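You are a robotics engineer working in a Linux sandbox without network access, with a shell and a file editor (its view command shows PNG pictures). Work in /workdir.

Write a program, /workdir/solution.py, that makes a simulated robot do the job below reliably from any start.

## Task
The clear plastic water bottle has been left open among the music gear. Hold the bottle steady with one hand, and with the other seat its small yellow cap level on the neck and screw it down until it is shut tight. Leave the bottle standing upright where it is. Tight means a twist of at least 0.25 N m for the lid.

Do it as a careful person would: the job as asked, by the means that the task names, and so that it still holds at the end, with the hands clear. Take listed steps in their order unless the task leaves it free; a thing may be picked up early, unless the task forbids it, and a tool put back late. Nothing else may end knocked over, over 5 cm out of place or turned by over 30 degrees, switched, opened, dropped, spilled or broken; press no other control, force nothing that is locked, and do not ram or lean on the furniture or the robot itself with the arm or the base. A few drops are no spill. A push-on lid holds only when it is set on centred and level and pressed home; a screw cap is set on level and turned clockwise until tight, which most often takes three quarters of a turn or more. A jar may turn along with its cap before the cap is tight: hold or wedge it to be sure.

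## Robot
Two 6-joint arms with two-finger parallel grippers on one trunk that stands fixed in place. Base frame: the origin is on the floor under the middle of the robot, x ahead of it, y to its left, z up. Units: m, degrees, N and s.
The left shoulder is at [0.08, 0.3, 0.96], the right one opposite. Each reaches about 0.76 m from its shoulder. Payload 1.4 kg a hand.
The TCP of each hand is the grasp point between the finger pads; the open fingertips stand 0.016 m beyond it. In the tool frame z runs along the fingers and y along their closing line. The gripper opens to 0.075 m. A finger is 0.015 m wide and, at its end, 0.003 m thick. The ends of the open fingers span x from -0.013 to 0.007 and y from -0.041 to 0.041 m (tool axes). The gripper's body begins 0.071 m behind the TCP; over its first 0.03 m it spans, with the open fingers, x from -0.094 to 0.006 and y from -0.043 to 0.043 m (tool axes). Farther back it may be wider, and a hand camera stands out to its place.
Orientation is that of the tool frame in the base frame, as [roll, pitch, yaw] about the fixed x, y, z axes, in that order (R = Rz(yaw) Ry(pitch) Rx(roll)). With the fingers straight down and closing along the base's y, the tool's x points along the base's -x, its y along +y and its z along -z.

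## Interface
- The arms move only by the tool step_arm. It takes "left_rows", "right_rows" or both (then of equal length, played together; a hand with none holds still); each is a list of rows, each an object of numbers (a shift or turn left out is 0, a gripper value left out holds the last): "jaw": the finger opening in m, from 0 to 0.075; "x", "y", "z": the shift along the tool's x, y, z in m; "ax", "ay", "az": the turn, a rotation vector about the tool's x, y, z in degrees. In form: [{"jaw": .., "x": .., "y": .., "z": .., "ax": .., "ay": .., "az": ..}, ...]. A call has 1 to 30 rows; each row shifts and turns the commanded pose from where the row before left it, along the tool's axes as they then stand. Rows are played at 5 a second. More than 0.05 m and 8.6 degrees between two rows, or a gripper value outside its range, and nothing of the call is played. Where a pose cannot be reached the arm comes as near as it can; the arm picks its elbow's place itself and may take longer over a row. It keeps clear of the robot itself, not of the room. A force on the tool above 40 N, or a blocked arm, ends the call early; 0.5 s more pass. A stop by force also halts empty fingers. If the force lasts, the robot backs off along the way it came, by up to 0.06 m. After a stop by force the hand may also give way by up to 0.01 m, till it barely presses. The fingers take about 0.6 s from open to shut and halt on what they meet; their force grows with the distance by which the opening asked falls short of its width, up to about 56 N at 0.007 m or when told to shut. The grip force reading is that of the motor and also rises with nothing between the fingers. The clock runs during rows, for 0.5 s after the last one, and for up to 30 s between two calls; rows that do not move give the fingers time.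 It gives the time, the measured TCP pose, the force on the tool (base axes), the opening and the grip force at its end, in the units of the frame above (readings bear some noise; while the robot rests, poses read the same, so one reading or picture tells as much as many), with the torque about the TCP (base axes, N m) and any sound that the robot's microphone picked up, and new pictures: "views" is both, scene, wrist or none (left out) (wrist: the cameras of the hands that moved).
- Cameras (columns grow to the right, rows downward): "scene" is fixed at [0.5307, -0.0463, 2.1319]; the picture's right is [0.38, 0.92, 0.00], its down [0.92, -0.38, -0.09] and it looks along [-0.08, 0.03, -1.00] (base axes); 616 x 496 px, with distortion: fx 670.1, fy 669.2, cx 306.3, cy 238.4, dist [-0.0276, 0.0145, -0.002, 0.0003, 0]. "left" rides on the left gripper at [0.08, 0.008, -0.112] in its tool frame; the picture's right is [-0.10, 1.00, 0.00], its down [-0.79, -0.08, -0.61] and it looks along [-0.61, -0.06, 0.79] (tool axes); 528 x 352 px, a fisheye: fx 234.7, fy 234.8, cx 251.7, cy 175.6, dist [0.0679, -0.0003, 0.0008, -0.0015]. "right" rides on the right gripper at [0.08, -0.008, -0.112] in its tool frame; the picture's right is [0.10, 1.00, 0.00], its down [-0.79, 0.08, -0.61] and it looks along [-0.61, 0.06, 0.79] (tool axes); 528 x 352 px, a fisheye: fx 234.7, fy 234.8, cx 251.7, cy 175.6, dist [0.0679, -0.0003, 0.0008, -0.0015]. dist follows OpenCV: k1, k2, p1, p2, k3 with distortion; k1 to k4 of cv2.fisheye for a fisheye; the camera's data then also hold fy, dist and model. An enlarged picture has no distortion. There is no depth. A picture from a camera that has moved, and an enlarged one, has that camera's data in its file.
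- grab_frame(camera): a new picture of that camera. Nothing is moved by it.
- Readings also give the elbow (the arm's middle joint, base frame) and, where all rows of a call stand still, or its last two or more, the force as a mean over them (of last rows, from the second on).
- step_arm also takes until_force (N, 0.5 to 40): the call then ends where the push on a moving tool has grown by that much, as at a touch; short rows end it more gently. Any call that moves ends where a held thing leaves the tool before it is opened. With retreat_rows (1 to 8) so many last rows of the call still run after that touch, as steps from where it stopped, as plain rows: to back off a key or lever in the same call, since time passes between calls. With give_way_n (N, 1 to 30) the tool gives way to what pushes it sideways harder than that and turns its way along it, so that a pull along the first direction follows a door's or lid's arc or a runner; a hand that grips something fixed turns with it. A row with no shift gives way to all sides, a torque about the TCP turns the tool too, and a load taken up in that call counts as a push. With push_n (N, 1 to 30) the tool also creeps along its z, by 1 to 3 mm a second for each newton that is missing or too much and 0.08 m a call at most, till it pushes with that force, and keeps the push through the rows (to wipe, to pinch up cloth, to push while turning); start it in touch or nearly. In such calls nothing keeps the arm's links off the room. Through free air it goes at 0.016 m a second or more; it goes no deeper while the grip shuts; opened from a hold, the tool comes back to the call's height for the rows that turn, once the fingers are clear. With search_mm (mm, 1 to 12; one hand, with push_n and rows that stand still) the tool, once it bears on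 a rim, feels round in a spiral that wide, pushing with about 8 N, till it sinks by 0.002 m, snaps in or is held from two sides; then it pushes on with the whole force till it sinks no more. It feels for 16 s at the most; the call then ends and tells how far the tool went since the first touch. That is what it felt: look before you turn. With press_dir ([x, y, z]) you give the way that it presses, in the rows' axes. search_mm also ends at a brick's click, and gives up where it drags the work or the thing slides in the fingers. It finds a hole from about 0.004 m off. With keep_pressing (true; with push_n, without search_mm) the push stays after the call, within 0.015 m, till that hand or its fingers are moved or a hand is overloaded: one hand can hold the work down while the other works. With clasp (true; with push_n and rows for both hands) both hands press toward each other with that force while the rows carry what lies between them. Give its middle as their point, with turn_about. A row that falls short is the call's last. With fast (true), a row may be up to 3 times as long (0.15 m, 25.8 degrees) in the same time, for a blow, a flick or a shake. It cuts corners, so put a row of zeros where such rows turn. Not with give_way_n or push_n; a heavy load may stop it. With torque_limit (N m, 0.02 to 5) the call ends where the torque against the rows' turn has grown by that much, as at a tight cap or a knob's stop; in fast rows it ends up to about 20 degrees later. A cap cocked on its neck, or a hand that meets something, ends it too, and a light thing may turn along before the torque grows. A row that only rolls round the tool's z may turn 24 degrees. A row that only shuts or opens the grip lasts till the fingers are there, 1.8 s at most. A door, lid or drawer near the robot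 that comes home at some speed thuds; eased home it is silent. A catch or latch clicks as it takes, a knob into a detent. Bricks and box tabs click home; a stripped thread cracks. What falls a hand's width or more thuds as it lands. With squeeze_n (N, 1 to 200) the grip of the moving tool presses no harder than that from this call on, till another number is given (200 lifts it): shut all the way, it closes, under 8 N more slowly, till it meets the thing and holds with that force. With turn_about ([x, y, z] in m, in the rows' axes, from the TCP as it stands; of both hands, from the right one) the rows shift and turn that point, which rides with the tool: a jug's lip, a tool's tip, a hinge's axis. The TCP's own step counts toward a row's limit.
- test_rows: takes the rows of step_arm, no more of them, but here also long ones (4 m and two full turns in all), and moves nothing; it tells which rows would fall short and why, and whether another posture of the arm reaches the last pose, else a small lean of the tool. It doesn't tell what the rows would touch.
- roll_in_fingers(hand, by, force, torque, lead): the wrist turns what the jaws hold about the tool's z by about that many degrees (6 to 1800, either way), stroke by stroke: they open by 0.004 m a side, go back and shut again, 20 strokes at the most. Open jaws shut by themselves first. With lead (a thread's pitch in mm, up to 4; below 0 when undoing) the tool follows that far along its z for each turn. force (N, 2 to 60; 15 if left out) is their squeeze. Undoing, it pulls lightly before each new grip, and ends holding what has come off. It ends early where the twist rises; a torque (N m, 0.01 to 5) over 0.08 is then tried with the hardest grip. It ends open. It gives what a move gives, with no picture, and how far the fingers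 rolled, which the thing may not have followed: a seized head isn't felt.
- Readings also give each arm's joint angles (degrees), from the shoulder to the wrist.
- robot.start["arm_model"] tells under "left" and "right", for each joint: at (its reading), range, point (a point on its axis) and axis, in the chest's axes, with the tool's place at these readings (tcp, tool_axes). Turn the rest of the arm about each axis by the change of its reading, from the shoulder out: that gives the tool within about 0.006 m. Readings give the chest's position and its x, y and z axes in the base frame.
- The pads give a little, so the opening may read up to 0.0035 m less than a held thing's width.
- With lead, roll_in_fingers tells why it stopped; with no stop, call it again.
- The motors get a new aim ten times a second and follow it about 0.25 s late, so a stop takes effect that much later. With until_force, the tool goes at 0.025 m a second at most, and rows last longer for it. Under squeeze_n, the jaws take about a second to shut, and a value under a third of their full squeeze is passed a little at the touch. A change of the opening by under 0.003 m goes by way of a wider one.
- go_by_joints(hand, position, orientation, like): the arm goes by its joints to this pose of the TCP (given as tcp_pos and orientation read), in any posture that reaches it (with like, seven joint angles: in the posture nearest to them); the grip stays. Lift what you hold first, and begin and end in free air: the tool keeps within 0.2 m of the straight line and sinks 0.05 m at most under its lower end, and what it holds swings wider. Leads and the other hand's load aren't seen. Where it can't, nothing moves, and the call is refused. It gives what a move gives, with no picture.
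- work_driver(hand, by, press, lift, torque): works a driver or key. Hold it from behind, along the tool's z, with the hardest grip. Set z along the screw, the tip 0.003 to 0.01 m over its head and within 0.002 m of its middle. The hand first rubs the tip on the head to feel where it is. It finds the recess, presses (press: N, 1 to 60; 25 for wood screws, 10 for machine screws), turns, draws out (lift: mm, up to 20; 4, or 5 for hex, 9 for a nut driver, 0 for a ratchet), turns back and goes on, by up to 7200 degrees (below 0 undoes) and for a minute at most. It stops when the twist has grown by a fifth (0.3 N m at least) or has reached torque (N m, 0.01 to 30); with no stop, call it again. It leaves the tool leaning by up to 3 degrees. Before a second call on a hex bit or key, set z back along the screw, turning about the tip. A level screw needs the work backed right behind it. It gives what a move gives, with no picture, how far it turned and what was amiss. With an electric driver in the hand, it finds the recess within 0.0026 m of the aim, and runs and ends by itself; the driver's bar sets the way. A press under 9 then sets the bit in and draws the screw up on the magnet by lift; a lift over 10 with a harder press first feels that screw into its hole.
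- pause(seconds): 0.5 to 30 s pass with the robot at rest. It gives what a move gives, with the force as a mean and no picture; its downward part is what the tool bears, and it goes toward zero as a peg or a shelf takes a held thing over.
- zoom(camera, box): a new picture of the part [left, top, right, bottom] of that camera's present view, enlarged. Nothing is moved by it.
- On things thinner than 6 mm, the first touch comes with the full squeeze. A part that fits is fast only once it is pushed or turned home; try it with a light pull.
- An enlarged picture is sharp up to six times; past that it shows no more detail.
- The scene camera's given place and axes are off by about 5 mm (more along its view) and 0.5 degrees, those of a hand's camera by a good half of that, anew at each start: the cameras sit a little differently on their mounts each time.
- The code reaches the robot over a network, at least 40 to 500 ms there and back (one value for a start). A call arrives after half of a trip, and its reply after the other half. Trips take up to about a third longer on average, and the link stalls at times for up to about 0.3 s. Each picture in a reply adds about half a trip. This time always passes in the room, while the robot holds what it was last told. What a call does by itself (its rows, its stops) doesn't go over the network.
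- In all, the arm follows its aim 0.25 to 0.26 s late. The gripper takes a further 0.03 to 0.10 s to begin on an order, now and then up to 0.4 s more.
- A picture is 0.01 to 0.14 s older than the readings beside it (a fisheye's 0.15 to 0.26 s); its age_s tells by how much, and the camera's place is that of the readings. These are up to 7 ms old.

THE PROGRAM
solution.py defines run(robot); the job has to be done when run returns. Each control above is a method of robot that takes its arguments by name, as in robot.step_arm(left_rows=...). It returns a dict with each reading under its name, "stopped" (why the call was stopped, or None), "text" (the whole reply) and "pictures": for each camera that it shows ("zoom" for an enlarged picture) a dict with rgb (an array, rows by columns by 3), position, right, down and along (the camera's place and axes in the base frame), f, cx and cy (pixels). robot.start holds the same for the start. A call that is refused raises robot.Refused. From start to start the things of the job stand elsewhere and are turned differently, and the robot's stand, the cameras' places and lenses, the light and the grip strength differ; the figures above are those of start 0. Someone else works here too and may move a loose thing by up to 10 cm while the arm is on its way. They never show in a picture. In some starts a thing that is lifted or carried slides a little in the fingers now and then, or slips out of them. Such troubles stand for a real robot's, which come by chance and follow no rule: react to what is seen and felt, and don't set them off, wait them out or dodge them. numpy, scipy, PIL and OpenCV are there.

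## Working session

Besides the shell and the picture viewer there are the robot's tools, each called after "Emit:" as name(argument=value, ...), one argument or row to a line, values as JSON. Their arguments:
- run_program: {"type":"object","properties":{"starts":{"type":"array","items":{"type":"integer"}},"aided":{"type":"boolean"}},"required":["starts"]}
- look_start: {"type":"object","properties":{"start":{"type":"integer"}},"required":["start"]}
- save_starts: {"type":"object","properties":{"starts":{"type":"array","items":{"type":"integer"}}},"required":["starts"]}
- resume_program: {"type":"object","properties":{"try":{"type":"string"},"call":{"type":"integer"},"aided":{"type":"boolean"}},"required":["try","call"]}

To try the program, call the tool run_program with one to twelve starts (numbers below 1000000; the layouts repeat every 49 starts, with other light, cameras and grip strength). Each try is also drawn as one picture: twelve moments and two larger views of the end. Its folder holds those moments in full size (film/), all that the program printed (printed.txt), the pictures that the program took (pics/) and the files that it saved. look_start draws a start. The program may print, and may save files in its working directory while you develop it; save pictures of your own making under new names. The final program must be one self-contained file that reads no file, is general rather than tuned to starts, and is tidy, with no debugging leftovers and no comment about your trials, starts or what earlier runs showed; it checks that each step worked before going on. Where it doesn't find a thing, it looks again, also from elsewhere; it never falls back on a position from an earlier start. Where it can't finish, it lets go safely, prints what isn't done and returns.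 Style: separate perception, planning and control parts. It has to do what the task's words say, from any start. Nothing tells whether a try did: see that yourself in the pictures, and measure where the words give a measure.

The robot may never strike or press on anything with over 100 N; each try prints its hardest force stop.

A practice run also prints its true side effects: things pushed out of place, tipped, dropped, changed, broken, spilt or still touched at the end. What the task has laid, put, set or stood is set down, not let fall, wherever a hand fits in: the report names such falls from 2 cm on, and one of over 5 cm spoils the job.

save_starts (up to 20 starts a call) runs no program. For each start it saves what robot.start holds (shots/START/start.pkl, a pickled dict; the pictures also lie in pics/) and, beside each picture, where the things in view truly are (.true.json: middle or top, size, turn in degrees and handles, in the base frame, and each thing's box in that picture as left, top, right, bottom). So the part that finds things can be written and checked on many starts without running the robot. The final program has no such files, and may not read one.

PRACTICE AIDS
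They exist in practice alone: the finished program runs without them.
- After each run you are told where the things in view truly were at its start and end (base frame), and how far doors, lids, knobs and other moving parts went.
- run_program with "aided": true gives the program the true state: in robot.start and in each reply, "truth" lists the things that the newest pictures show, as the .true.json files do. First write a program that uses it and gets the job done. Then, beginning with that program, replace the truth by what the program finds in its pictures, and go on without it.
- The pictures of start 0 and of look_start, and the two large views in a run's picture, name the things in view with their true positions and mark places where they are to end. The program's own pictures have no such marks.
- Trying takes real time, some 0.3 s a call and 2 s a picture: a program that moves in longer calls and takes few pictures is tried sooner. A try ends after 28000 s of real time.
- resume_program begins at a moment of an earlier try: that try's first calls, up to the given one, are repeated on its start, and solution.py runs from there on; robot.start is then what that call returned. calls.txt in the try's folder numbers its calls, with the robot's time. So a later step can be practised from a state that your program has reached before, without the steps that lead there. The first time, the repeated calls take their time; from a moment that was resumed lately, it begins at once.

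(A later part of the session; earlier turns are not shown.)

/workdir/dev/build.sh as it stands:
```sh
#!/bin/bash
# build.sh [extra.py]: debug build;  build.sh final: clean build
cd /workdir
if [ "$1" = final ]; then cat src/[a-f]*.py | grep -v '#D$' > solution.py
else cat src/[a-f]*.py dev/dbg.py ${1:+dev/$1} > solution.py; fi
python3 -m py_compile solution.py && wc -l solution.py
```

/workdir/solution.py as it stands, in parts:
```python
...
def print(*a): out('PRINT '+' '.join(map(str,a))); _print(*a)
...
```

```bash
cd /workdir && cat runs/023_start2006/trace.txt | grep -v '  turn' | cut -c1-190 | head -110; cat runs/023_start2006/printed.txt; ls runs/023_start2006
```

```text
  3   4.0 calibrated left 0.992 [3.1 0.4 -1.6]
  7  10.6 calibrated right 0.998 [-3.4 0.4 1.9]
 10  13.3 sight scene cap_outline 0.917 [653.5 -9.5 750.0] [666.2 -10.5 734.0] [654.7 -10.1 750.0]
 10  13.3 survey cap [654.7 -10.1 750.0] | 
 12  13.3 sight scene ring_outline 0.981 [517.0 100.0 750.0] [528.9 110.2 752.9] [528.0 104.1 750.0]
 12  13.3 survey bottle [528.0 104.1 750.0] | 
 12  13.3 plan 0.030 Pinch(right az26 l54 b0)
 13  13.3 sight scene ring_outline 0.990 [528.0 104.1 750.0] [528.1 110.2 752.9] [527.9 104.1 750.0]
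 14  13.3 sight left label_outline 0.663 [528.0 104.1 750.0] [534.1 100.0 766.2] [526.0 107.3 750.0]
 16  18.0 sight scene ring_outline 0.745 [528.1 110.2 752.9] [517.9 105.8 758.7] [526.4 104.1 750.0]
 17  20.9 low       r p[648.0 -12.8 818.7] e[-2.0 0.1 4.2]  F[-6 -3 1] T[-0.01 0.01 -0.03] g43.9 el51
 18  20.9 sight scene ring_outline 0.962 [528.1 110.2 752.9] [524.0 111.6 755.9] [527.5 104.0 750.0]
 19  20.9 fit cap_outline 0.768 [654.1 -13.6 751.9] [-0.6 -3.6 -6.1] [0.9 -2.6]
 21  24.8 fit cap_outline 0.916 [650.3 -17.1 751.6] [-3.8 -3.4 -0.3] [0.7 -3.1]
 24  29.0 at cap    r p[644.3 -20.8 769.1] e[3.1 2.5 9.3] miss[1.0 0.7 0.2] 0.3 F[0 2 2] T[-0.03 0.01 0.01] g43.9 el56
 25  30.6 pinched   r p[644.0 -21.5 768.1] e[2.8 1.8 8.3]  F[-2 -0 2] T[-0.02 0.00 -0.02] g30.7 el56
 31  39.5 fit ring_outline 0.903 [526.2 94.5 763.0] [-1.8 -9.6 3.0] [-1.4 0.9]
 32  42.8 run-up    l p[485.6 138.1 862.1] e[-1.7 0.7 2.4] miss[0.8 -0.8 0.8] 0.3 F[1 1 1] T[0.02 0.07 -0.08] g75.0 el127
 33  42.8 fit bottle_outline 0.790 [517.8 102.4 758.6] [-8.5 8.0 -4.4] [-1.0 0.6]
 34  45.9 run-up    l p[486.9 134.9 856.4] e[-2.2 0.8 2.6] miss[-0.1 -0.3 -1.3] 0.4 F[-4 2 2] T[-0.01 -0.04 -0.01] g75.0 el126
 35  45.9 fit bottle_outline 0.748 [517.4 102.6 757.9] [-0.3 0.2 -0.7] [-1.0 0.5]
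 38  50.1 at bottle l p[516.1 101.6 854.7] e[0.1 0.2 -4.2] miss[-0.9 -0.4 -3.2] 0.8 F[2 -0 -2] T[0.02 0.06 0.01] g75.0 el117
 39  51.5 holding   l p[516.6 101.7 855.1] e[0.6 0.3 -3.8]  F[-1 1 -0] T[-0.01 0.16 -0.10] g59.3 el117
 39  51.5 stroke 70.000 az 75 lean 54 slack 31
 42  54.5 fit ring_outline 0.896 [516.7 110.6 757.5] [-4.4 2.7 5.6] [1.8 -2.9]
 43  54.5 fit held_cap_outline 0.884 [521.7 84.8 1000.4] [0.5 0.1 1.7] [0.9 -2.8]
 43  54.5 neck [-2.9 -13.4 243.9] [-1.0 0.1] h [7.6 -0.1 15.0] | 
 43  54.5 stroke 67.500 az 77 lean 54 slack 21
 44  57.4 line up   r p[522.8 91.8 999.5] e[-0.3 -3.2 3.3] miss[0.4 0.9 0.8] 0.4 F[-4 -3 -1] T[-0.06 0.05 0.00] g30.7 el33
 45  57.4 fit ring_outline 0.971 [515.6 109.7 757.3] [-1.1 -0.9 -0.2] [1.9 -2.6]
 46  57.4 fit held_cap_outline 0.873 [524.3 99.7 984.9] [-0.2 -0.3 -0.0] [1.6 -3.4]
 46  57.4 neck [1.2 0.3 228.0] [-0.3 -0.8] h [7.8 0.0 14.7] | 
 50  62.2 line up   r p[521.0 92.3 986.7] e[1.5 -1.2 -10.2] miss[-0.4 0.2 -2.5] 0.6 F[8 4 2] T[-0.03 0.05 0.03] g30.7 el34
 51  62.2 fit ring_outline 0.981 [517.0 109.3 758.6] [1.4 -0.5 1.3] [1.7 -2.8]
 52  62.2 fit held_cap_outline 0.854 [522.2 99.7 971.6] [-0.0 -0.3 -0.3] [2.5 -2.0]
 52  62.2 neck [-0.9 0.8 213.3] [0.8 0.8] h [8.2 -0.1 14.7] | 
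 55  65.8 line up   r p[522.1 91.1 991.4] e[0.6 0.5 -6.7] miss[0.2 -0.0 0.6] 0.2 F[6 4 2] T[-0.04 0.03 -0.04] g30.7 el36
 56  65.8 fit ring_outline 0.981 [518.2 107.9 758.3] [1.3 -1.4 -0.4] [1.6 -2.8]
 57  65.8 fit held_cap_outline 0.871 [523.6 99.0 976.7] [0.1 0.4 0.3] [1.5 -3.0]
 57  65.8 neck [-0.8 1.8 218.7] [-0.1 -0.2] h [7.8 -0.0 14.8] | 
 66  75.1 line up   r p[523.4 89.5 994.5] e[-0.2 1.4 -6.9] miss[0.5 0.1 4.3] 0.5 F[1 -0 -1] T[-0.01 0.00 -0.04] g30.7 el35
 67  75.1 fit ring_outline 0.990 [518.6 107.5 758.4] [0.4 -0.4 0.1] [1.7 -2.8]
 68  75.1 fit held_cap_outline 0.870 [525.2 97.5 980.1] [0.2 0.1 0.3] [1.3 -3.3]
 68  75.1 neck [0.1 1.0 222.0] [-0.4 -0.4] h [7.5 -0.2 14.8] | 
 69  77.9 seated    r p[523.4 89.2 982.1] e[-0.9 0.5 -3.7]  F[5 3 1] T[0.00 0.10 -0.02] g30.7 el37
 70  77.9 fit ring_outline 0.971 [519.4 107.5 758.3] [0.8 0.1 -0.1] [1.5 -3.0]
 71  77.9 fit held_cap_outline 0.822 [524.7 97.3 967.4] [-0.4 0.1 -0.3] [1.8 -2.6]
 71  77.9 neck [-0.1 0.6 209.4] [0.4 0.4] h [7.7 0.2 14.9] | 
 72  79.5 seated    r p[523.5 89.4 979.5] e[-1.1 2.0 -3.2]  F[6 4 3] T[-0.09 0.11 0.04] g30.7 el39
 73  79.5 fit ring_outline 0.871 [520.0 108.0 758.1] [0.5 0.4 -0.2] [1.4 -3.1]
 74  79.5 fit held_cap_outline 0.790 [525.3 98.0 964.9] [0.4 0.5 0.0] [1.2 -4.2]
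 74  79.5 neck [0.2 1.4 207.0] [-0.2 -1.0] h [7.4 -0.1 15.4] | 
 86  92.7 fit ring_outline 0.847 [520.0 110.9 750.3] [-0.3 -0.1 0.6] [1.6 -2.7]
 87  92.7 fit held_cap_outline 0.919 [526.1 101.1 956.3] [0.2 -1.4 -0.7] [0.4 -3.4]
 87  92.7 neck [0.4 0.0 206.4] [-1.2 -0.7] h [7.3 -0.3 15.9] | 
 87  92.7 stroke 70.000 az 76 lean 54 slack 26
 89  96.0 fit ring_outline 0.845 [518.9 106.7 757.1] [-1.0 -4.2 6.9] [1.4 -3.3]
 90  96.0 fit held_cap_outline 0.886 [523.8 94.8 963.2] [-0.5 0.1 0.1] [1.0 -5.0]
 90  96.0 neck [-0.1 0.1 206.5] [-0.4 -1.7] h [10.5 1.3 8.7] | 
 91  98.3 regrip    r p[523.2 85.4 979.0] e[-0.1 0.7 -8.8] miss[1.0 -0.5 -1.1] 0.1 F[-1 1 1] T[-0.06 0.01 -0.07] g54.7 el41
104 112.7 fit ring_outline 0.841 [519.9 110.7 750.0] [1.3 -0.2 1.3] [1.6 -3.0]
105 112.7 fit held_cap_outline 0.789 [525.4 99.7 955.2] [-0.1 -0.1 -0.9] [1.9 -3.6]
105 112.7 neck [-0.2 -0.0 205.5] [0.3 -0.6] h [7.2 -0.4 17.1] | 
105 112.7 stroke 70.000 az 76 lean 54 slack 29
107 116.1 fit ring_outline 0.865 [518.2 106.3 757.6] [-1.6 -4.4 7.6] [1.4 -3.6]
108 116.1 fit held_cap_outline 0.919 [523.1 93.7 962.7] [0.1 0.4 -0.1] [1.6 -4.6]
108 116.1 neck [-0.1 0.3 205.5] [0.2 -1.0] h [10.7 2.7 8.9] | 
110 119.4 regrip    r p[522.0 85.2 979.6] e[1.1 0.1 -8.7] miss[0.5 0.8 -0.1] 0.4 F[7 4 2] T[-0.02 0.02 0.00] g55.5 el42
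123 133.6 fit ring_outline 0.852 [518.3 109.0 750.1] [0.6 0.2 0.9] [1.7 -3.3]
124 133.6 fit held_cap_outline 0.992 [525.5 97.4 954.4] [1.1 0.0 -0.8] [2.0 -3.9]
124 133.6 neck [1.1 0.3 204.7] [0.2 -0.6] h [7.4 0.0 18.5] | 
124 133.6 stroke 70.000 az 76 lean 54 slack 32
126 136.9 fit ring_outline 0.823 [516.6 104.7 757.6] [-1.7 -4.2 7.4] [1.6 -3.9]
127 136.9 fit held_cap_outline 0.967 [522.3 90.9 961.7] [-1.1 -0.3 -0.0] [1.0 -3.9]
127 136.9 neck [-0.0 0.0 204.7] [-0.6 -0.0] h [9.9 2.7 9.6] | 
130 141.0 regrip    r p[519.3 81.9 978.0] e[1.3 0.7 -7.4] miss[-1.3 -0.1 -0.7] 0.2 F[4 2 0] T[0.02 -0.05 0.01] g55.4 el45
143 155.3 fit ring_outline 0.854 [515.4 105.9 749.7] [1.3 -1.8 0.7] [1.7 -2.6]
144 155.3 fit held_cap_outline 0.984 [521.8 96.7 953.4] [0.2 0.0 -0.7] [1.1 -3.3]
144 155.3 neck [0.2 -0.0 204.0] [-0.7 -0.7] h [6.0 -0.2 19.5] | 
144 155.3 stroke 70.000 az 76 lean 54 slack 32
146 158.6 fit ring_outline 0.835 [514.9 103.8 757.7] [-0.5 -2.1 8.0] [1.3 -3.7]
147 158.6 fit held_cap_outline 0.951 [519.6 91.0 961.0] [-0.2 0.3 -0.2] [1.3 -3.0]
147 158.6 neck [-0.0 0.3 203.8] [-0.1 0.7] h [9.1 2.0 9.3] | 
149 161.9 regrip    r p[519.3 81.7 978.1] e[1.9 -0.4 -8.5] miss[1.4 -0.0 -0.0] 0.1 F[6 3 1] T[-0.06 0.03 -0.01] g54.6 el45
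155 168.5 fit ring_outline 0.835 [512.4 103.6 757.4] [1.1 -3.8 0.9] [0.9 -2.7]
156 168.5 fit held_cap_outline 0.935 [516.5 95.7 960.7] [0.8 1.4 -0.2] [0.4 -2.3]
156 168.5 neck [0.8 1.7 203.6] [-0.5 0.4] h [8.2 -0.5 17.5] | 
167 186.7 PRINT The cap is screwed on tight.
168 186.7 sight scene ring_outline 0.571 [528.0 104.1 750.0] [523.8 105.6 752.9] [521.5 98.6 750.0]
168 186.7 PRINT The bottle stands free.
The cap is screwed on tight.
The bottle stands free.
calls 168 clock 186.7
calls.txt
film
film.png
leads.pkl
log.pkl
pics
printed.txt
solution.py
trace.txt
```

```bash
cd /workdir && dev/build.sh final && grep -n 'say(\|rep(\|#D\|STOP_AT\|truth' solution.py; python3 - <<'E'
import ast,re,collections
src=open('/workdir/solution.py').read()
t=ast.parse(src)
names=collections.Counter(re.findall(r'[A-Za-z_]\w*',src))
for n in ast.walk(t):
    if isinstance(n,(ast.FunctionDef,ast.ClassDef)) and names[n.name]<2: print('unused def',n.name)
    if isinstance(n,ast.Name) and isinstance(n.ctx,ast.Store) and names[n.id]<2: print('unused',n.id,n.lineno)
    if isinstance(n,ast.Attribute) and isinstance(n.ctx,ast.Store) and names[n.attr]<2: print('unused attr',n.attr,n.lineno)
    if isinstance(n,ast.alias) and names[n.name.split('.')[-1]]<2 and not n.asname: print('unused import',n.name)
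print(max(map(len,src.split('\n'))))
used=[0,1,2,3,4,7,8,9,10,11,12,13,14,16,19,20,21,24,42,45,47,1005,2006,3008,4016,5024,6028,7030,8033,9039,10041,11017,12022]
print(sorted(set(range(49))-{u%49 for u in used}))
E
```

```text
1343 solution.py
unused def __matmul__
128
[5, 6, 15, 18, 22, 27, 28, 29, 30, 31, 32, 33, 34, 35, 36, 37, 38, 39, 40, 43, 44, 48]
```

Emit:
run_program(
  starts=[5,6,15,18,22,27,28,29,30,31,32,33],
)

```text
start 5: the program ran to its end; ended at 242 s after 201 calls; force stops 0; side effects: none; picture: runs/024_start5/film.png
truly, at the start (base frame, m): water bottle middle [0.589, 0.135, 0.856], turned -74.0 degrees; tape play key middle [0.501, 0.425, 0.793], slid to -0.0 (shut 0.0, open 0.002); tape rewind key middle [0.524, 0.402, 0.793], slid to -0.0 (shut 0.0, open 0.002); tape record key middle [0.479, 0.448, 0.793], slid to -0.0 (shut 0.0, open 0.002); tape stop key middle [0.547, 0.38, 0.793], slid to -0.0 (shut 0.0, open 0.002); tape recorder lid middle [0.57, 0.471, 0.807], turned to -0.0 degrees (shut 0.0, open 100.0); cassette middle [0.389, 0.544, 0.756], turned -37.0 degrees; tape recorder middle [0.587, 0.488, 0.778], turned -45.0 degrees; velvet record brush middle [0.665, 0.269, 0.763], turned -35.0 degrees; cassette middle [0.456, 0.612, 0.756], turned -46.0 degrees; marker pen middle [0.696, 0.407, 0.759], turned 40.0 degrees; lid middle [0.651, 0.057, 0.756], turned -45.0 degrees; top desk drawers desk drawer middle [0.46, 0.29, 0.504], slid to 0.0 (shut 0.0, open 0.385); sponge middle [0.265, 0.647, 0.766]; cassette middle [0.523, 0.679, 0.756], turned -55.0 degrees; rechargeable battery middle [0.304, 0.716, 0.757], turned -5.0 degrees
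truly, at the end (base frame, m): water bottle middle [0.592, 0.135, 0.856], turned -76.0 degrees; lid middle [0.592, 0.135, 0.96], turned 27.0 degrees; tape rewind key middle [0.524, 0.402, 0.793], slid to -0.0 (shut 0.0, open 0.002); tape play key middle [0.501, 0.425, 0.793], slid to -0.0 (shut 0.0, open 0.002); tape stop key middle [0.547, 0.38, 0.793], slid to -0.0 (shut 0.0, open 0.002); tape record key middle [0.479, 0.448, 0.793], slid to -0.0 (shut 0.0, open 0.002); tape recorder lid middle [0.57, 0.471, 0.807], turned to -0.0 degrees (shut 0.0, open 100.0); cassette middle [0.389, 0.544, 0.756], turned -37.0 degrees; velvet record brush middle [0.665, 0.269, 0.763], turned -35.0 degrees; tape recorder middle [0.587, 0.488, 0.778], turned -45.0 degrees
truly, parts that move: tape play key slides from 0 (shut) to 2 (open) mm: -0 at the start, -0 to -0 on the way, -0 at the end; tape rewind key slides from 0 (shut) to 2 (open) mm: -0 at the start, -0 to -0 on the way, -0 at the end; tape record key slides from 0 (shut) to 2 (open) mm: -0 at the start, -0 to -0 on the way, -0 at the end; tape stop key slides from 0 (shut) to 2 (open) mm: -0 at the start, -0 to -0 on the way, -0 at the end; tape recorder lid turns from 0 (shut) to 100 (open) degrees: -0 at the start, -0 to -0 on the way, -0 at the end; top desk drawers desk drawer slides from 0 (shut) to 385 (open) mm: 0 at the start, 0 to 0 on the way, 0 at the end; speed switch slides from 0 (shut) to 30 (open) mm: 0 at the start, 0 to 0 on the way, 0 at the end; platter turns from 0 (shut) to 360 (open) degrees: -0 at the start, -0 to -0 on the way, -0 at the end
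The cap is screwed on tight.
The bottle stands free.

start 6: the program ran to its end; ended at 265 s after 204 calls; force stops 0; side effects: none; picture: runs/024_start6/film.png
truly, at the start (base frame, m): water bottle middle [0.532, 0.054, 0.856], turned -156.0 degrees; tape record key middle [0.514, 0.412, 0.793], slid to -0.0 (shut 0.0, open 0.002); tape play key middle [0.537, 0.39, 0.793], slid to -0.0 (shut 0.0, open 0.002); tape rewind key middle [0.559, 0.367, 0.793], slid to -0.0 (shut 0.0, open 0.002); tape stop key middle [0.582, 0.344, 0.793], slid to -0.0 (shut 0.0, open 0.002); cassette middle [0.424, 0.509, 0.756], turned -37.0 degrees; tape recorder lid middle [0.606, 0.436, 0.807], turned to -0.0 degrees (shut 0.0, open 100.0); tape recorder middle [0.622, 0.453, 0.778], turned -45.0 degrees; cassette middle [0.491, 0.576, 0.756], turned -46.0 degrees; velvet record brush middle [0.7, 0.233, 0.763], turned -35.0 degrees; sponge middle [0.301, 0.612, 0.766]; marker pen middle [0.732, 0.371, 0.759], turned 40.0 degrees; top desk drawers desk drawer middle [0.495, 0.255, 0.504], slid to 0.0 (shut 0.0, open 0.385); cassette middle [0.559, 0.643, 0.756], turned -55.0 degrees; rechargeable battery middle [0.34, 0.681, 0.757], turned -5.0 degrees; lid middle [0.686, 0.021, 0.756], turned -45.0 degrees
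truly, at the end (base frame, m): water bottle middle [0.534, 0.053, 0.856], turned -166.0 degrees; lid middle [0.534, 0.053, 0.96], turned 79.0 degrees; tape record key middle [0.514, 0.412, 0.793], slid to -0.0 (shut 0.0, open 0.002); tape play key middle [0.537, 0.39, 0.793], slid to -0.0 (shut 0.0, open 0.002); tape rewind key middle [0.559, 0.367, 0.793], slid to -0.0 (shut 0.0, open 0.002); tape stop key middle [0.582, 0.344, 0.793], slid to -0.0 (shut 0.0, open 0.002); tape recorder lid middle [0.606, 0.436, 0.807], turned to -0.0 degrees (shut 0.0, open 100.0); cassette middle [0.424, 0.509, 0.756], turned -37.0 degrees; tape recorder middle [0.622, 0.453, 0.778], turned -45.0 degrees
truly, parts that move: tape record key slides from 0 (shut) to 2 (open) mm: -0 at the start, -0 to -0 on the way, -0 at the end; tape play key slides from 0 (shut) to 2 (open) mm: -0 at the start, -0 to -0 on the way, -0 at the end; tape rewind key slides from 0 (shut) to 2 (open) mm: -0 at the start, -0 to -0 on the way, -0 at the end; tape stop key slides from 0 (shut) to 2 (open) mm: -0 at the start, -0 to -0 on the way, -0 at the end; tape recorder lid turns from 0 (shut) to 100 (open) degrees: -0 at the start, -0 to -0 on the way, -0 at the end; top desk drawers desk drawer slides from 0 (shut) to 385 (open) mm: 0 at the start, 0 to 0 on the way, 0 at the end; platter turns from 0 (shut) to 360 (open) degrees: -0 at the start, -0 to -0 on the way, -0 at the end; speed switch slides from 0 (shut) to 30 (open) mm: 0 at the start, 0 to 0 on the way, 0 at the end
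The cap is screwed on tight.
The bottle stands free.

start 15: the program ran to its end; ended at 212 s after 172 calls; force stops 0; side effects: none; picture: runs/024_start15/film.png
truly, at the start (base frame, m): water bottle middle [0.505, 0.03, 0.856], turned -175.0 degrees; tape record key middle [0.514, 0.342, 0.793], slid to -0.0 (shut 0.0, open 0.002); tape play key middle [0.537, 0.319, 0.793], slid to -0.0 (shut 0.0, open 0.002); tape rewind key middle [0.559, 0.296, 0.793], slid to -0.0 (shut 0.0, open 0.002); cassette middle [0.424, 0.438, 0.756], turned -37.0 degrees; tape stop key middle [0.582, 0.274, 0.793], slid to -0.0 (shut 0.0, open 0.002); tape recorder lid middle [0.606, 0.365, 0.807], turned to -0.0 degrees (shut 0.0, open 100.0); cassette middle [0.491, 0.506, 0.756], turned -46.0 degrees; tape recorder middle [0.622, 0.382, 0.778], turned -45.0 degrees; sponge middle [0.301, 0.541, 0.766]; rechargeable battery middle [0.34, 0.61, 0.757], turned -5.0 degrees; cassette middle [0.559, 0.573, 0.756], turned -55.0 degrees; velvet record brush middle [0.7, 0.163, 0.763], turned -35.0 degrees; marker pen middle [0.732, 0.301, 0.759], turned 40.0 degrees; rechargeable battery middle [0.36, 0.656, 0.757], turned -35.0 degrees; lid middle [0.686, -0.049, 0.756], turned -45.0 degrees
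truly, at the end (base frame, m): water bottle middle [0.504, 0.026, 0.856], turned 177.0 degrees; lid middle [0.504, 0.026, 0.96], turned 88.0 degrees; tape record key middle [0.514, 0.342, 0.793], slid to -0.0 (shut 0.0, open 0.002); tape play key middle [0.537, 0.319, 0.793], slid to -0.0 (shut 0.0, open 0.002); tape rewind key middle [0.559, 0.296, 0.793], slid to -0.0 (shut 0.0, open 0.002); tape stop key middle [0.582, 0.274, 0.793], slid to -0.0 (shut 0.0, open 0.002); cassette middle [0.424, 0.438, 0.756], turned -37.0 degrees; tape recorder lid middle [0.606, 0.365, 0.807], turned to -0.0 degrees (shut 0.0, open 100.0); tape recorder middle [0.622, 0.382, 0.778], turned -45.0 degrees; sponge middle [0.301, 0.541, 0.766]; cassette middle [0.491, 0.506, 0.756], turned -46.0 degrees
truly, parts that move: tape record key slides from 0 (shut) to 2 (open) mm: -0 at the start, -0 to -0 on the way, -0 at the end; tape play key slides from 0 (shut) to 2 (open) mm: -0 at the start, -0 to -0 on the way, -0 at the end; tape rewind key slides from 0 (shut) to 2 (open) mm: -0 at the start, -0 to -0 on the way, -0 at the end; tape stop key slides from 0 (shut) to 2 (open) mm: -0 at the start, -0 to -0 on the way, -0 at the end; tape recorder lid turns from 0 (shut) to 100 (open) degrees: -0 at the start, -0 to -0 on the way, -0 at the end; speed switch slides from 0 (shut) to 30 (open) mm: 0 at the start, 0 to 0 on the way, 0 at the end; record player start key slides from 0 (shut) to 2 (open) mm: -0 at the start, -0 to -0 on the way, -0 at the end; record player volume knob turns from -140 (shut) to 140 (open) degrees: -140 at the start, -140 to -140 on the way, -140 at the end
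The cap is screwed on tight.
The bottle stands free.

start 18: the program ran to its end; ended at 311 s after 203 calls; force stops 0; side effects: none; picture: runs/024_start18/film.png
truly, at the start (base frame, m): water bottle middle [0.532, 0.096, 0.856], turned 37.0 degrees; tape play key middle [0.501, 0.354, 0.793], slid to -0.0 (shut 0.0, open 0.002); tape rewind key middle [0.524, 0.332, 0.793], slid to -0.0 (shut 0.0, open 0.002); tape stop key middle [0.547, 0.309, 0.793], slid to -0.0 (shut 0.0, open 0.002); tape recorder lid middle [0.57, 0.401, 0.807], turned to -0.0 degrees (shut 0.0, open 100.0); cassette middle [0.389, 0.474, 0.756], turned -37.0 degrees; tape recorder middle [0.587, 0.417, 0.778], turned -45.0 degrees; cassette middle [0.456, 0.541, 0.756], turned -46.0 degrees; velvet record brush middle [0.665, 0.198, 0.763], turned -35.0 degrees; marker pen middle [0.696, 0.336, 0.759], turned 40.0 degrees; sponge middle [0.265, 0.576, 0.766]; cassette middle [0.523, 0.608, 0.756], turned -55.0 degrees; rechargeable battery middle [0.304, 0.645, 0.757], turned -5.0 degrees; top desk drawers desk drawer middle [0.46, 0.22, 0.504], slid to 0.0 (shut 0.0, open 0.385); lid middle [0.651, -0.014, 0.756], turned -45.0 degrees; rechargeable battery middle [0.324, 0.691, 0.757], turned -35.0 degrees
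truly, at the end (base frame, m): water bottle middle [0.53, 0.094, 0.856], turned 27.0 degrees; lid middle [0.53, 0.094, 0.96], turned 81.0 degrees; tape record key middle [0.479, 0.377, 0.793], slid to -0.0 (shut 0.0, open 0.002); tape play key middle [0.501, 0.354, 0.793], slid to -0.0 (shut 0.0, open 0.002); tape rewind key middle [0.524, 0.332, 0.793], slid to -0.0 (shut 0.0, open 0.002); tape stop key middle [0.547, 0.309, 0.793], slid to -0.0 (shut 0.0, open 0.002); tape recorder lid middle [0.57, 0.401, 0.807], turned to -0.0 degrees (shut 0.0, open 100.0); cassette middle [0.389, 0.474, 0.756], turned -37.0 degrees; tape recorder middle [0.587, 0.417, 0.778], turned -45.0 degrees; velvet record brush middle [0.665, 0.198, 0.763], turned -35.0 degrees; cassette middle [0.456, 0.541, 0.756], turned -46.0 degrees
truly, parts that move: tape play key slides from 0 (shut) to 2 (open) mm: -0 at the start, -0 to -0 on the way, -0 at the end; tape rewind key slides from 0 (shut) to 2 (open) mm: -0 at the start, -0 to -0 on the way, -0 at the end; tape stop key slides from 0 (shut) to 2 (open) mm: -0 at the start, -0 to -0 on the way, -0 at the end; tape recorder lid turns from 0 (shut) to 100 (open) degrees: -0 at the start, -0 to -0 on the way, -0 at the end; top desk drawers desk drawer slides from 0 (shut) to 385 (open) mm: 0 at the start, 0 to 0 on the way, 0 at the end; tape record key slides from 0 (shut) to 2 (open) mm: -0 at the start, -0 to -0 on the way, -0 at the end; speed switch slides from 0 (shut) to 30 (open) mm: 0 at the start, 0 to 0 on the way, 0 at the end; record player start key slides from 0 (shut) to 2 (open) mm: -0 at the start, -0 to -0 on the way, -0 at the end
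The cap is screwed on tight.
The bottle stands free.

start 22: the program ran to its end; ended at 157 s after 137 calls; force stops 0; side effects: none; picture: runs/024_start22/film.png
truly, at the start (base frame, m): water bottle middle [0.509, 0.014, 0.856], turned 107.0 degrees; tape play key middle [0.466, 0.39, 0.793], slid to -0.0 (shut 0.0, open 0.002); tape rewind key middle [0.489, 0.367, 0.793], slid to -0.0 (shut 0.0, open 0.002); tape record key middle [0.443, 0.412, 0.793], slid to -0.0 (shut 0.0, open 0.002); tape stop key middle [0.511, 0.344, 0.793], slid to -0.0 (shut 0.0, open 0.002); tape recorder lid middle [0.535, 0.436, 0.807], turned to -0.0 degrees (shut 0.0, open 100.0); tape recorder middle [0.552, 0.453, 0.778], turned -45.0 degrees; cassette middle [0.354, 0.509, 0.756], turned -37.0 degrees; velvet record brush middle [0.629, 0.233, 0.763], turned -35.0 degrees; marker pen middle [0.661, 0.371, 0.759], turned 40.0 degrees; cassette middle [0.421, 0.576, 0.756], turned -46.0 degrees; sponge middle [0.23, 0.612, 0.766]; lid middle [0.615, 0.021, 0.756], turned -45.0 degrees; cassette middle [0.488, 0.643, 0.756], turned -55.0 degrees; top desk drawers desk drawer middle [0.425, 0.255, 0.504], slid to 0.0 (shut 0.0, open 0.385)
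truly, at the end (base frame, m): water bottle middle [0.506, 0.018, 0.856], turned 103.0 degrees; lid middle [0.506, 0.018, 0.96], turned 110.0 degrees; tape rewind key middle [0.489, 0.367, 0.793], slid to -0.0 (shut 0.0, open 0.002); tape play key middle [0.466, 0.39, 0.793], slid to -0.0 (shut 0.0, open 0.002); tape stop key middle [0.511, 0.344, 0.793], slid to -0.0 (shut 0.0, open 0.002); tape record key middle [0.443, 0.412, 0.793], slid to -0.0 (shut 0.0, open 0.002); tape recorder lid middle [0.535, 0.436, 0.807], turned to -0.0 degrees (shut 0.0, open 100.0); cassette middle [0.354, 0.509, 0.756], turned -37.0 degrees; tape recorder middle [0.552, 0.453, 0.778], turned -45.0 degrees; velvet record brush middle [0.629, 0.233, 0.763], turned -35.0 degrees
truly, parts that move: tape play key slides from 0 (shut) to 2 (open) mm: -0 at the start, -0 to -0 on the way, -0 at the end; tape rewind key slides from 0 (shut) to 2 (open) mm: -0 at the start, -0 to -0 on the way, -0 at the end; tape record key slides from 0 (shut) to 2 (open) mm: -0 at the start, -0 to -0 on the way, -0 at the end; tape stop key slides from 0 (shut) to 2 (open) mm: -0 at the start, -0 to -0 on the way, -0 at the end; tape recorder lid turns from 0 (shut) to 100 (open) degrees: -0 at the start, -0 to -0 on the way, -0 at the end; top desk drawers desk drawer slides from 0 (shut) to 385 (open) mm: 0 at the start, 0 to 0 on the way, 0 at the end; platter turns from 0 (shut) to 360 (open) degrees: -0 at the start, -0 to -0 on the way, -0 at the end; record player volume knob turns from -140 (shut) to 140 (open) degrees: -140 at the start, -140 to -140 on the way, -140 at the end
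The cap is screwed on tight.
The bottle stands free.

start 27: the program ran to its end; ended at 281 s after 201 calls; force stops 0; side effects: none; picture: runs/024_start27/film.png
truly, at the start (base frame, m): water bottle middle [0.584, 0.044, 0.856], turned -145.0 degrees; tape record key middle [0.479, 0.377, 0.793], slid to -0.0 (shut 0.0, open 0.002); tape play key middle [0.501, 0.354, 0.793], slid to -0.0 (shut 0.0, open 0.002); tape rewind key middle [0.524, 0.332, 0.793], slid to -0.0 (shut 0.0, open 0.002); tape stop key middle [0.547, 0.309, 0.793], slid to -0.0 (shut 0.0, open 0.002); tape recorder lid middle [0.57, 0.401, 0.807], turned to -0.0 degrees (shut 0.0, open 100.0); cassette middle [0.389, 0.474, 0.756], turned -37.0 degrees; tape recorder middle [0.587, 0.417, 0.778], turned -45.0 degrees; cassette middle [0.456, 0.541, 0.756], turned -46.0 degrees; velvet record brush middle [0.665, 0.198, 0.763], turned -35.0 degrees; marker pen middle [0.696, 0.336, 0.759], turned 40.0 degrees; sponge middle [0.265, 0.576, 0.766]; cassette middle [0.523, 0.608, 0.756], turned -55.0 degrees; rechargeable battery middle [0.304, 0.645, 0.757], turned -5.0 degrees; top desk drawers desk drawer middle [0.46, 0.22, 0.504], slid to 0.0 (shut 0.0, open 0.385); lid middle [0.651, -0.014, 0.756], turned -45.0 degrees
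truly, at the end (base frame, m): water bottle middle [0.585, 0.045, 0.856], turned -149.0 degrees; lid middle [0.585, 0.045, 0.96], turned 33.0 degrees; tape record key middle [0.479, 0.377, 0.793], slid to -0.0 (shut 0.0, open 0.002); tape play key middle [0.501, 0.354, 0.793], slid to -0.0 (shut 0.0, open 0.002); tape rewind key middle [0.524, 0.332, 0.793], slid to -0.0 (shut 0.0, open 0.002); tape stop key middle [0.547, 0.309, 0.793], slid to -0.0 (shut 0.0, open 0.002); tape recorder lid middle [0.57, 0.401, 0.807], turned to -0.0 degrees (shut 0.0, open 100.0); cassette middle [0.389, 0.474, 0.756], turned -37.0 degrees; tape recorder middle [0.587, 0.417, 0.778], turned -45.0 degrees; velvet record brush middle [0.665, 0.198, 0.763], turned -35.0 degrees; cassette middle [0.456, 0.541, 0.756], turned -46.0 degrees
truly, parts that move: tape record key slides from 0 (shut) to 2 (open) mm: -0 at the start, -0 to -0 on the way, -0 at the end; tape play key slides from 0 (shut) to 2 (open) mm: -0 at the start, -0 to -0 on the way, -0 at the end; tape rewind key slides from 0 (shut) to 2 (open) mm: -0 at the start, -0 to -0 on the way, -0 at the end; tape stop key slides from 0 (shut) to 2 (open) mm: -0 at the start, -0 to -0 on the way, -0 at the end; tape recorder lid turns from 0 (shut) to 100 (open) degrees: -0 at the start, -0 to -0 on the way, -0 at the end; top desk drawers desk drawer slides from 0 (shut) to 385 (open) mm: 0 at the start, 0 to 0 on the way, 0 at the end; speed switch slides from 0 (shut) to 30 (open) mm: 0 at the start, 0 to 0 on the way, 0 at the end; record player start key slides from 0 (shut) to 2 (open) mm: -0 at the start, -0 to -0 on the way, -0 at the end
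The cap is screwed on tight.
The bottle stands free.

start 28: the program ran to its end; ended at 210 s after 212 calls; force stops 0; side effects: none; picture: runs/024_start28/film.png
truly, at the start (base frame, m): water bottle middle [0.548, -0.001, 0.856], turned 113.0 degrees; tape record key middle [0.479, 0.377, 0.793], slid to -0.0 (shut 0.0, open 0.002); tape play key middle [0.501, 0.354, 0.793], slid to -0.0 (shut 0.0, open 0.002); tape rewind key middle [0.524, 0.332, 0.793], slid to -0.0 (shut 0.0, open 0.002); tape stop key middle [0.547, 0.309, 0.793], slid to -0.0 (shut 0.0, open 0.002); tape recorder lid middle [0.57, 0.401, 0.807], turned to -0.0 degrees (shut 0.0, open 100.0); cassette middle [0.389, 0.474, 0.756], turned -37.0 degrees; tape recorder middle [0.587, 0.417, 0.778], turned -45.0 degrees; cassette middle [0.456, 0.541, 0.756], turned -46.0 degrees; velvet record brush middle [0.665, 0.198, 0.763], turned -35.0 degrees; sponge middle [0.265, 0.576, 0.766]; marker pen middle [0.696, 0.336, 0.759], turned 40.0 degrees; cassette middle [0.523, 0.608, 0.756], turned -55.0 degrees; rechargeable battery middle [0.304, 0.645, 0.757], turned -5.0 degrees; top desk drawers desk drawer middle [0.46, 0.22, 0.504], slid to 0.0 (shut 0.0, open 0.385); lid middle [0.651, -0.014, 0.756], turned -45.0 degrees
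truly, at the end (base frame, m): water bottle middle [0.55, -0.002, 0.856], turned 113.0 degrees; tape record key middle [0.479, 0.377, 0.793], slid to -0.0 (shut 0.0, open 0.002); tape play key middle [0.501, 0.354, 0.793], slid to -0.0 (shut 0.0, open 0.002); tape rewind key middle [0.524, 0.332, 0.793], slid to -0.0 (shut 0.0, open 0.002); lid middle [0.55, -0.002, 0.96], turned 49.0 degrees; tape stop key middle [0.547, 0.309, 0.793], slid to -0.0 (shut 0.0, open 0.002); tape recorder lid middle [0.57, 0.401, 0.807], turned to -0.0 degrees (shut 0.0, open 100.0); cassette middle [0.389, 0.474, 0.756], turned -37.0 degrees; tape recorder middle [0.587, 0.417, 0.778], turned -45.0 degrees; velvet record brush middle [0.665, 0.198, 0.763], turned -35.0 degrees; cassette middle [0.456, 0.541, 0.756], turned -46.0 degrees
truly, parts that move: tape record key slides from 0 (shut) to 2 (open) mm: -0 at the start, -0 to -0 on the way, -0 at the end; tape play key slides from 0 (shut) to 2 (open) mm: -0 at the start, -0 to -0 on the way, -0 at the end; tape rewind key slides from 0 (shut) to 2 (open) mm: -0 at the start, -0 to -0 on the way, -0 at the end; tape stop key slides from 0 (shut) to 2 (open) mm: -0 at the start, -0 to -0 on the way, -0 at the end; tape recorder lid turns from 0 (shut) to 100 (open) degrees: -0 at the start, -0 to -0 on the way, -0 at the end; top desk drawers desk drawer slides from 0 (shut) to 385 (open) mm: 0 at the start, 0 to 0 on the way, 0 at the end; record player volume knob turns from -140 (shut) to 140 (open) degrees: -140 at the start, -140 to -140 on the way, -140 at the end; platter turns from 0 (shut) to 360 (open) degrees: -0 at the start, -0 to -0 on the way, -0 at the end
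The cap is screwed on tight.
The bottle stands free.

start 29: the program ran to its end; ended at 374 s after 333 calls; force stops 0; side effects: none; picture: runs/024_start29/film.png
truly, at the start (base frame, m): water bottle middle [0.429, -0.043, 0.856], turned 175.0 degrees; tape record key middle [0.443, 0.342, 0.793], slid to -0.0 (shut 0.0, open 0.002); tape play key middle [0.466, 0.319, 0.793], slid to -0.0 (shut 0.0, open 0.002); tape rewind key middle [0.489, 0.296, 0.793], slid to -0.0 (shut 0.0, open 0.002); tape stop key middle [0.511, 0.274, 0.793], slid to -0.0 (shut 0.0, open 0.002); tape recorder lid middle [0.535, 0.365, 0.807], turned to -0.0 degrees (shut 0.0, open 100.0); cassette middle [0.354, 0.438, 0.756], turned -37.0 degrees; tape recorder middle [0.552, 0.382, 0.778], turned -45.0 degrees; cassette middle [0.421, 0.506, 0.756], turned -46.0 degrees; marker pen middle [0.661, 0.301, 0.759], turned 40.0 degrees; velvet record brush middle [0.629, 0.163, 0.763], turned -35.0 degrees; cassette middle [0.488, 0.573, 0.756], turned -55.0 degrees; sponge middle [0.23, 0.541, 0.766]; lid middle [0.615, -0.049, 0.756], turned -45.0 degrees; rechargeable battery middle [0.269, 0.61, 0.757], turned -5.0 degrees; rechargeable battery middle [0.289, 0.656, 0.757], turned -35.0 degrees
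truly, at the end (base frame, m): water bottle middle [0.433, -0.045, 0.856], turned 173.0 degrees; lid middle [0.433, -0.045, 0.96], turned 78.0 degrees; tape record key middle [0.443, 0.342, 0.793], slid to -0.0 (shut 0.0, open 0.002); tape play key middle [0.466, 0.319, 0.793], slid to -0.0 (shut 0.0, open 0.002); tape rewind key middle [0.489, 0.296, 0.793], slid to -0.0 (shut 0.0, open 0.002); tape stop key middle [0.511, 0.274, 0.793], slid to -0.0 (shut 0.0, open 0.002); tape recorder lid middle [0.535, 0.365, 0.807], turned to -0.0 degrees (shut 0.0, open 100.0); cassette middle [0.354, 0.438, 0.756], turned -37.0 degrees; tape recorder middle [0.552, 0.382, 0.778], turned -45.0 degrees; cassette middle [0.421, 0.506, 0.756], turned -46.0 degrees; velvet record brush middle [0.629, 0.163, 0.763], turned -35.0 degrees; marker pen middle [0.661, 0.301, 0.759], turned 40.0 degrees; sponge middle [0.23, 0.541, 0.766]
truly, parts that move: tape record key slides from 0 (shut) to 2 (open) mm: -0 at the start, -0 to -0 on the way, -0 at the end; tape play key slides from 0 (shut) to 2 (open) mm: -0 at the start, -0 to -0 on the way, -0 at the end; tape rewind key slides from 0 (shut) to 2 (open) mm: -0 at the start, -0 to -0 on the way, -0 at the end; tape stop key slides from 0 (shut) to 2 (open) mm: -0 at the start, -0 to -0 on the way, -0 at the end; tape recorder lid turns from 0 (shut) to 100 (open) degrees: -0 at the start, -0 to -0 on the way, -0 at the end; speed switch slides from 0 (shut) to 30 (open) mm: 0 at the start, 0 to 0 on the way, 0 at the end; platter turns from 0 (shut) to 360 (open) degrees: -0 at the start, -0 to -0 on the way, -0 at the end; record player start key slides from 0 (shut) to 2 (open) mm: -0 at the start, -0 to -0 on the way, -0 at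 the end
Setback: the cap does not take the thread.
The cap is screwed on tight.
The bottle stands free.

start 30: the program ran to its end; ended at 307 s after 261 calls; force stops 0; side effects: none; picture: runs/024_start30/film.png
truly, at the start (base frame, m): water bottle middle [0.473, 0.083, 0.856], turned -101.0 degrees; tape record key middle [0.514, 0.412, 0.793], slid to -0.0 (shut 0.0, open 0.002); tape play key middle [0.537, 0.39, 0.793], slid to -0.0 (shut 0.0, open 0.002); tape rewind key middle [0.559, 0.367, 0.793], slid to -0.0 (shut 0.0, open 0.002); tape stop key middle [0.582, 0.344, 0.793], slid to -0.0 (shut 0.0, open 0.002); cassette middle [0.424, 0.509, 0.756], turned -37.0 degrees; tape recorder lid middle [0.606, 0.436, 0.807], turned to -0.0 degrees (shut 0.0, open 100.0); tape recorder middle [0.622, 0.453, 0.778], turned -45.0 degrees; cassette middle [0.491, 0.576, 0.756], turned -46.0 degrees; velvet record brush middle [0.7, 0.233, 0.763], turned -35.0 degrees; sponge middle [0.301, 0.612, 0.766]; marker pen middle [0.732, 0.371, 0.759], turned 40.0 degrees; cassette middle [0.559, 0.643, 0.756], turned -55.0 degrees; top desk drawers desk drawer middle [0.495, 0.255, 0.504], slid to 0.0 (shut 0.0, open 0.385); rechargeable battery middle [0.34, 0.681, 0.757], turned -5.0 degrees; lid middle [0.686, 0.021, 0.756], turned -45.0 degrees
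truly, at the end (base frame, m): water bottle middle [0.476, 0.082, 0.856], turned -103.0 degrees; lid middle [0.476, 0.082, 0.96], turned 125.0 degrees; tape record key middle [0.514, 0.412, 0.793], slid to -0.0 (shut 0.0, open 0.002); tape play key middle [0.537, 0.39, 0.793], slid to -0.0 (shut 0.0, open 0.002); tape rewind key middle [0.559, 0.367, 0.793], slid to -0.0 (shut 0.0, open 0.002); tape stop key middle [0.582, 0.344, 0.793], slid to -0.0 (shut 0.0, open 0.002); tape recorder lid middle [0.606, 0.436, 0.807], turned to -0.0 degrees (shut 0.0, open 100.0); cassette middle [0.424, 0.509, 0.756], turned -37.0 degrees
truly, parts that move: tape record key slides from 0 (shut) to 2 (open) mm: -0 at the start, -0 to -0 on the way, -0 at the end; tape play key slides from 0 (shut) to 2 (open) mm: -0 at the start, -0 to -0 on the way, -0 at the end; tape rewind key slides from 0 (shut) to 2 (open) mm: -0 at the start, -0 to -0 on the way, -0 at the end; tape stop key slides from 0 (shut) to 2 (open) mm: -0 at the start, -0 to -0 on the way, -0 at the end; tape recorder lid turns from 0 (shut) to 100 (open) degrees: -0 at the start, -0 to -0 on the way, -0 at the end; top desk drawers desk drawer slides from 0 (shut) to 385 (open) mm: 0 at the start, 0 to 0 on the way, 0 at the end; platter turns from 0 (shut) to 360 (open) degrees: -0 at the start, -0 to -0 on the way, -0 at the end; record player start key slides from 0 (shut) to 2 (open) mm: -0 at the start, -0 to -0 on the way, -0 at the end
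Setback: the fingers missed the cap.
Setback: the fingers missed the cap.
The cap is screwed on tight.
The bottle stands free.

start 31: the program ran to its end; ended at 216 s after 145 calls; force stops 0; side effects: none; picture: runs/024_start31/film.png
truly, at the start (base frame, m): water bottle middle [0.506, 0.113, 0.856], turned 91.0 degrees; tape record key middle [0.479, 0.377, 0.793], slid to -0.0 (shut 0.0, open 0.002); tape play key middle [0.501, 0.354, 0.793], slid to -0.0 (shut 0.0, open 0.002); tape rewind key middle [0.524, 0.332, 0.793], slid to -0.0 (shut 0.0, open 0.002); tape stop key middle [0.547, 0.309, 0.793], slid to -0.0 (shut 0.0, open 0.002); tape recorder lid middle [0.57, 0.401, 0.807], turned to -0.0 degrees (shut 0.0, open 100.0); cassette middle [0.389, 0.474, 0.756], turned -37.0 degrees; tape recorder middle [0.587, 0.417, 0.778], turned -45.0 degrees; cassette middle [0.456, 0.541, 0.756], turned -46.0 degrees; velvet record brush middle [0.665, 0.198, 0.763], turned -35.0 degrees; marker pen middle [0.696, 0.336, 0.759], turned 40.0 degrees; sponge middle [0.265, 0.576, 0.766]; cassette middle [0.523, 0.608, 0.756], turned -55.0 degrees; rechargeable battery middle [0.304, 0.645, 0.757], turned -5.0 degrees; top desk drawers desk drawer middle [0.46, 0.22, 0.504], slid to 0.0 (shut 0.0, open 0.385); lid middle [0.651, -0.014, 0.756], turned -45.0 degrees
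truly, at the end (base frame, m): water bottle middle [0.507, 0.114, 0.856], turned 89.0 degrees; lid middle [0.507, 0.114, 0.96], turned 95.0 degrees; tape record key middle [0.479, 0.377, 0.793], slid to -0.0 (shut 0.0, open 0.002); tape play key middle [0.501, 0.354, 0.793], slid to -0.0 (shut 0.0, open 0.002); tape rewind key middle [0.524, 0.332, 0.793], slid to -0.0 (shut 0.0, open 0.002); tape stop key middle [0.547, 0.309, 0.793], slid to -0.0 (shut 0.0, open 0.002); tape recorder lid middle [0.57, 0.401, 0.807], turned to -0.0 degrees (shut 0.0, open 100.0); cassette middle [0.389, 0.474, 0.756], turned -37.0 degrees; tape recorder middle [0.587, 0.417, 0.778], turned -45.0 degrees; velvet record brush middle [0.665, 0.198, 0.763], turned -35.0 degrees; cassette middle [0.456, 0.541, 0.756], turned -46.0 degrees
truly, parts that move: tape record key slides from 0 (shut) to 2 (open) mm: -0 at the start, -0 to -0 on the way, -0 at the end; tape play key slides from 0 (shut) to 2 (open) mm: -0 at the start, -0 to -0 on the way, -0 at the end; tape rewind key slides from 0 (shut) to 2 (open) mm: -0 at the start, -0 to -0 on the way, -0 at the end; tape stop key slides from 0 (shut) to 2 (open) mm: -0 at the start, -0 to -0 on the way, -0 at the end; tape recorder lid turns from 0 (shut) to 100 (open) degrees: -0 at the start, -0 to -0 on the way, -0 at the end; top desk drawers desk drawer slides from 0 (shut) to 385 (open) mm: 0 at the start, 0 to 0 on the way, 0 at the end; speed switch slides from 0 (shut) to 30 (open) mm: 0 at the start, 0 to 0 on the way, 0 at the end; record player start key slides from 0 (shut) to 2 (open) mm: -0 at the start, -0 to -0 on the way, -0 at the end
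The cap is screwed on tight.
The bottle stands free.

start 32: the program ran to its end; ended at 220 s after 138 calls; force stops 0; side effects: none; picture: runs/024_start32/film.png
truly, at the start (base frame, m): water bottle middle [0.59, 0.129, 0.856], turned 48.0 degrees; tape record key middle [0.514, 0.412, 0.793], slid to -0.0 (shut 0.0, open 0.002); tape play key middle [0.537, 0.39, 0.793], slid to -0.0 (shut 0.0, open 0.002); tape rewind key middle [0.559, 0.367, 0.793], slid to -0.0 (shut 0.0, open 0.002); tape stop key middle [0.582, 0.344, 0.793], slid to -0.0 (shut 0.0, open 0.002); cassette middle [0.424, 0.509, 0.756], turned -37.0 degrees; tape recorder lid middle [0.606, 0.436, 0.807], turned to -0.0 degrees (shut 0.0, open 100.0); tape recorder middle [0.622, 0.453, 0.778], turned -45.0 degrees; cassette middle [0.491, 0.576, 0.756], turned -46.0 degrees; velvet record brush middle [0.7, 0.233, 0.763], turned -35.0 degrees; sponge middle [0.301, 0.612, 0.766]; marker pen middle [0.732, 0.371, 0.759], turned 40.0 degrees; top desk drawers desk drawer middle [0.495, 0.255, 0.504], slid to 0.0 (shut 0.0, open 0.385); cassette middle [0.559, 0.643, 0.756], turned -55.0 degrees; rechargeable battery middle [0.34, 0.681, 0.757], turned -5.0 degrees; lid middle [0.686, 0.021, 0.756], turned -45.0 degrees
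truly, at the end (base frame, m): water bottle middle [0.591, 0.127, 0.856], turned 45.0 degrees; lid middle [0.591, 0.127, 0.96], turned 66.0 degrees; tape record key middle [0.514, 0.412, 0.793], slid to -0.0 (shut 0.0, open 0.002); tape play key middle [0.537, 0.39, 0.793], slid to -0.0 (shut 0.0, open 0.002); tape rewind key middle [0.559, 0.367, 0.793], slid to -0.0 (shut 0.0, open 0.002); tape stop key middle [0.582, 0.344, 0.793], slid to -0.0 (shut 0.0, open 0.002); tape recorder lid middle [0.606, 0.436, 0.807], turned to -0.0 degrees (shut 0.0, open 100.0); cassette middle [0.424, 0.509, 0.756], turned -37.0 degrees; tape recorder middle [0.622, 0.453, 0.778], turned -45.0 degrees
truly, parts that move: tape record key slides from 0 (shut) to 2 (open) mm: -0 at the start, -0 to -0 on the way, -0 at the end; tape play key slides from 0 (shut) to 2 (open) mm: -0 at the start, -0 to -0 on the way, -0 at the end; tape rewind key slides from 0 (shut) to 2 (open) mm: -0 at the start, -0 to -0 on the way, -0 at the end; tape stop key slides from 0 (shut) to 2 (open) mm: -0 at the start, -0 to -0 on the way, -0 at the end; tape recorder lid turns from 0 (shut) to 100 (open) degrees: -0 at the start, -0 to -0 on the way, -0 at the end; top desk drawers desk drawer slides from 0 (shut) to 385 (open) mm: 0 at the start, 0 to 0 on the way, 0 at the end; speed switch slides from 0 (shut) to 30 (open) mm: 0 at the start, 0 to 0 on the way, 0 at the end; record player start key slides from 0 (shut) to 2 (open) mm: -0 at the start, -0 to -0 on the way, -0 at the end
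The cap is screwed on tight.
The bottle stands free.

start 33: the program ran to its end; ended at 245 s after 191 calls; force stops 0; side effects: none; picture: runs/024_start33/film.png
truly, at the start (base frame, m): water bottle middle [0.581, 0.018, 0.856], turned -87.0 degrees; tape play key middle [0.501, 0.425, 0.793], slid to -0.0 (shut 0.0, open 0.002); tape rewind key middle [0.524, 0.402, 0.793], slid to -0.0 (shut 0.0, open 0.002); tape record key middle [0.479, 0.448, 0.793], slid to -0.0 (shut 0.0, open 0.002); tape stop key middle [0.547, 0.38, 0.793], slid to -0.0 (shut 0.0, open 0.002); tape recorder lid middle [0.57, 0.471, 0.807], turned to -0.0 degrees (shut 0.0, open 100.0); cassette middle [0.389, 0.544, 0.756], turned -37.0 degrees; tape recorder middle [0.587, 0.488, 0.778], turned -45.0 degrees; velvet record brush middle [0.665, 0.269, 0.763], turned -35.0 degrees; cassette middle [0.456, 0.612, 0.756], turned -46.0 degrees; marker pen middle [0.696, 0.407, 0.759], turned 40.0 degrees; lid middle [0.651, 0.057, 0.756], turned -45.0 degrees; top desk drawers desk drawer middle [0.46, 0.29, 0.504], slid to 0.0 (shut 0.0, open 0.385); sponge middle [0.265, 0.647, 0.766]; cassette middle [0.523, 0.679, 0.756], turned -55.0 degrees; rechargeable battery middle [0.304, 0.716, 0.757], turned -5.0 degrees
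truly, at the end (base frame, m): water bottle middle [0.583, 0.018, 0.856], turned -88.0 degrees; lid middle [0.583, 0.018, 0.96], turned 98.0 degrees; tape rewind key middle [0.524, 0.402, 0.793], slid to -0.0 (shut 0.0, open 0.002); tape play key middle [0.501, 0.425, 0.793], slid to -0.0 (shut 0.0, open 0.002); tape stop key middle [0.547, 0.38, 0.793], slid to -0.0 (shut 0.0, open 0.002); tape record key middle [0.479, 0.448, 0.793], slid to -0.0 (shut 0.0, open 0.002); tape recorder lid middle [0.57, 0.471, 0.807], turned to -0.0 degrees (shut 0.0, open 100.0); cassette middle [0.389, 0.544, 0.756], turned -37.0 degrees; velvet record brush middle [0.665, 0.269, 0.763], turned -35.0 degrees
truly, parts that move: tape play key slides from 0 (shut) to 2 (open) mm: -0 at the start, -0 to -0 on the way, -0 at the end; tape rewind key slides from 0 (shut) to 2 (open) mm: -0 at the start, -0 to -0 on the way, -0 at the end; tape record key slides from 0 (shut) to 2 (open) mm: -0 at the start, -0 to -0 on the way, -0 at the end; tape stop key slides from 0 (shut) to 2 (open) mm: -0 at the start, -0 to -0 on the way, -0 at the end; tape recorder lid turns from 0 (shut) to 100 (open) degrees: -0 at the start, -0 to -0 on the way, -0 at the end; top desk drawers desk drawer slides from 0 (shut) to 385 (open) mm: 0 at the start, 0 to 0 on the way, 0 at the end; platter turns from 0 (shut) to 360 (open) degrees: -0 at the start, -0 to -0 on the way, -0 at the end; speed switch slides from 0 (shut) to 30 (open) mm: 0 at the start, 0 to 0 on the way, 0 at the end
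The cap is screwed on tight.
The bottle stands free.
```

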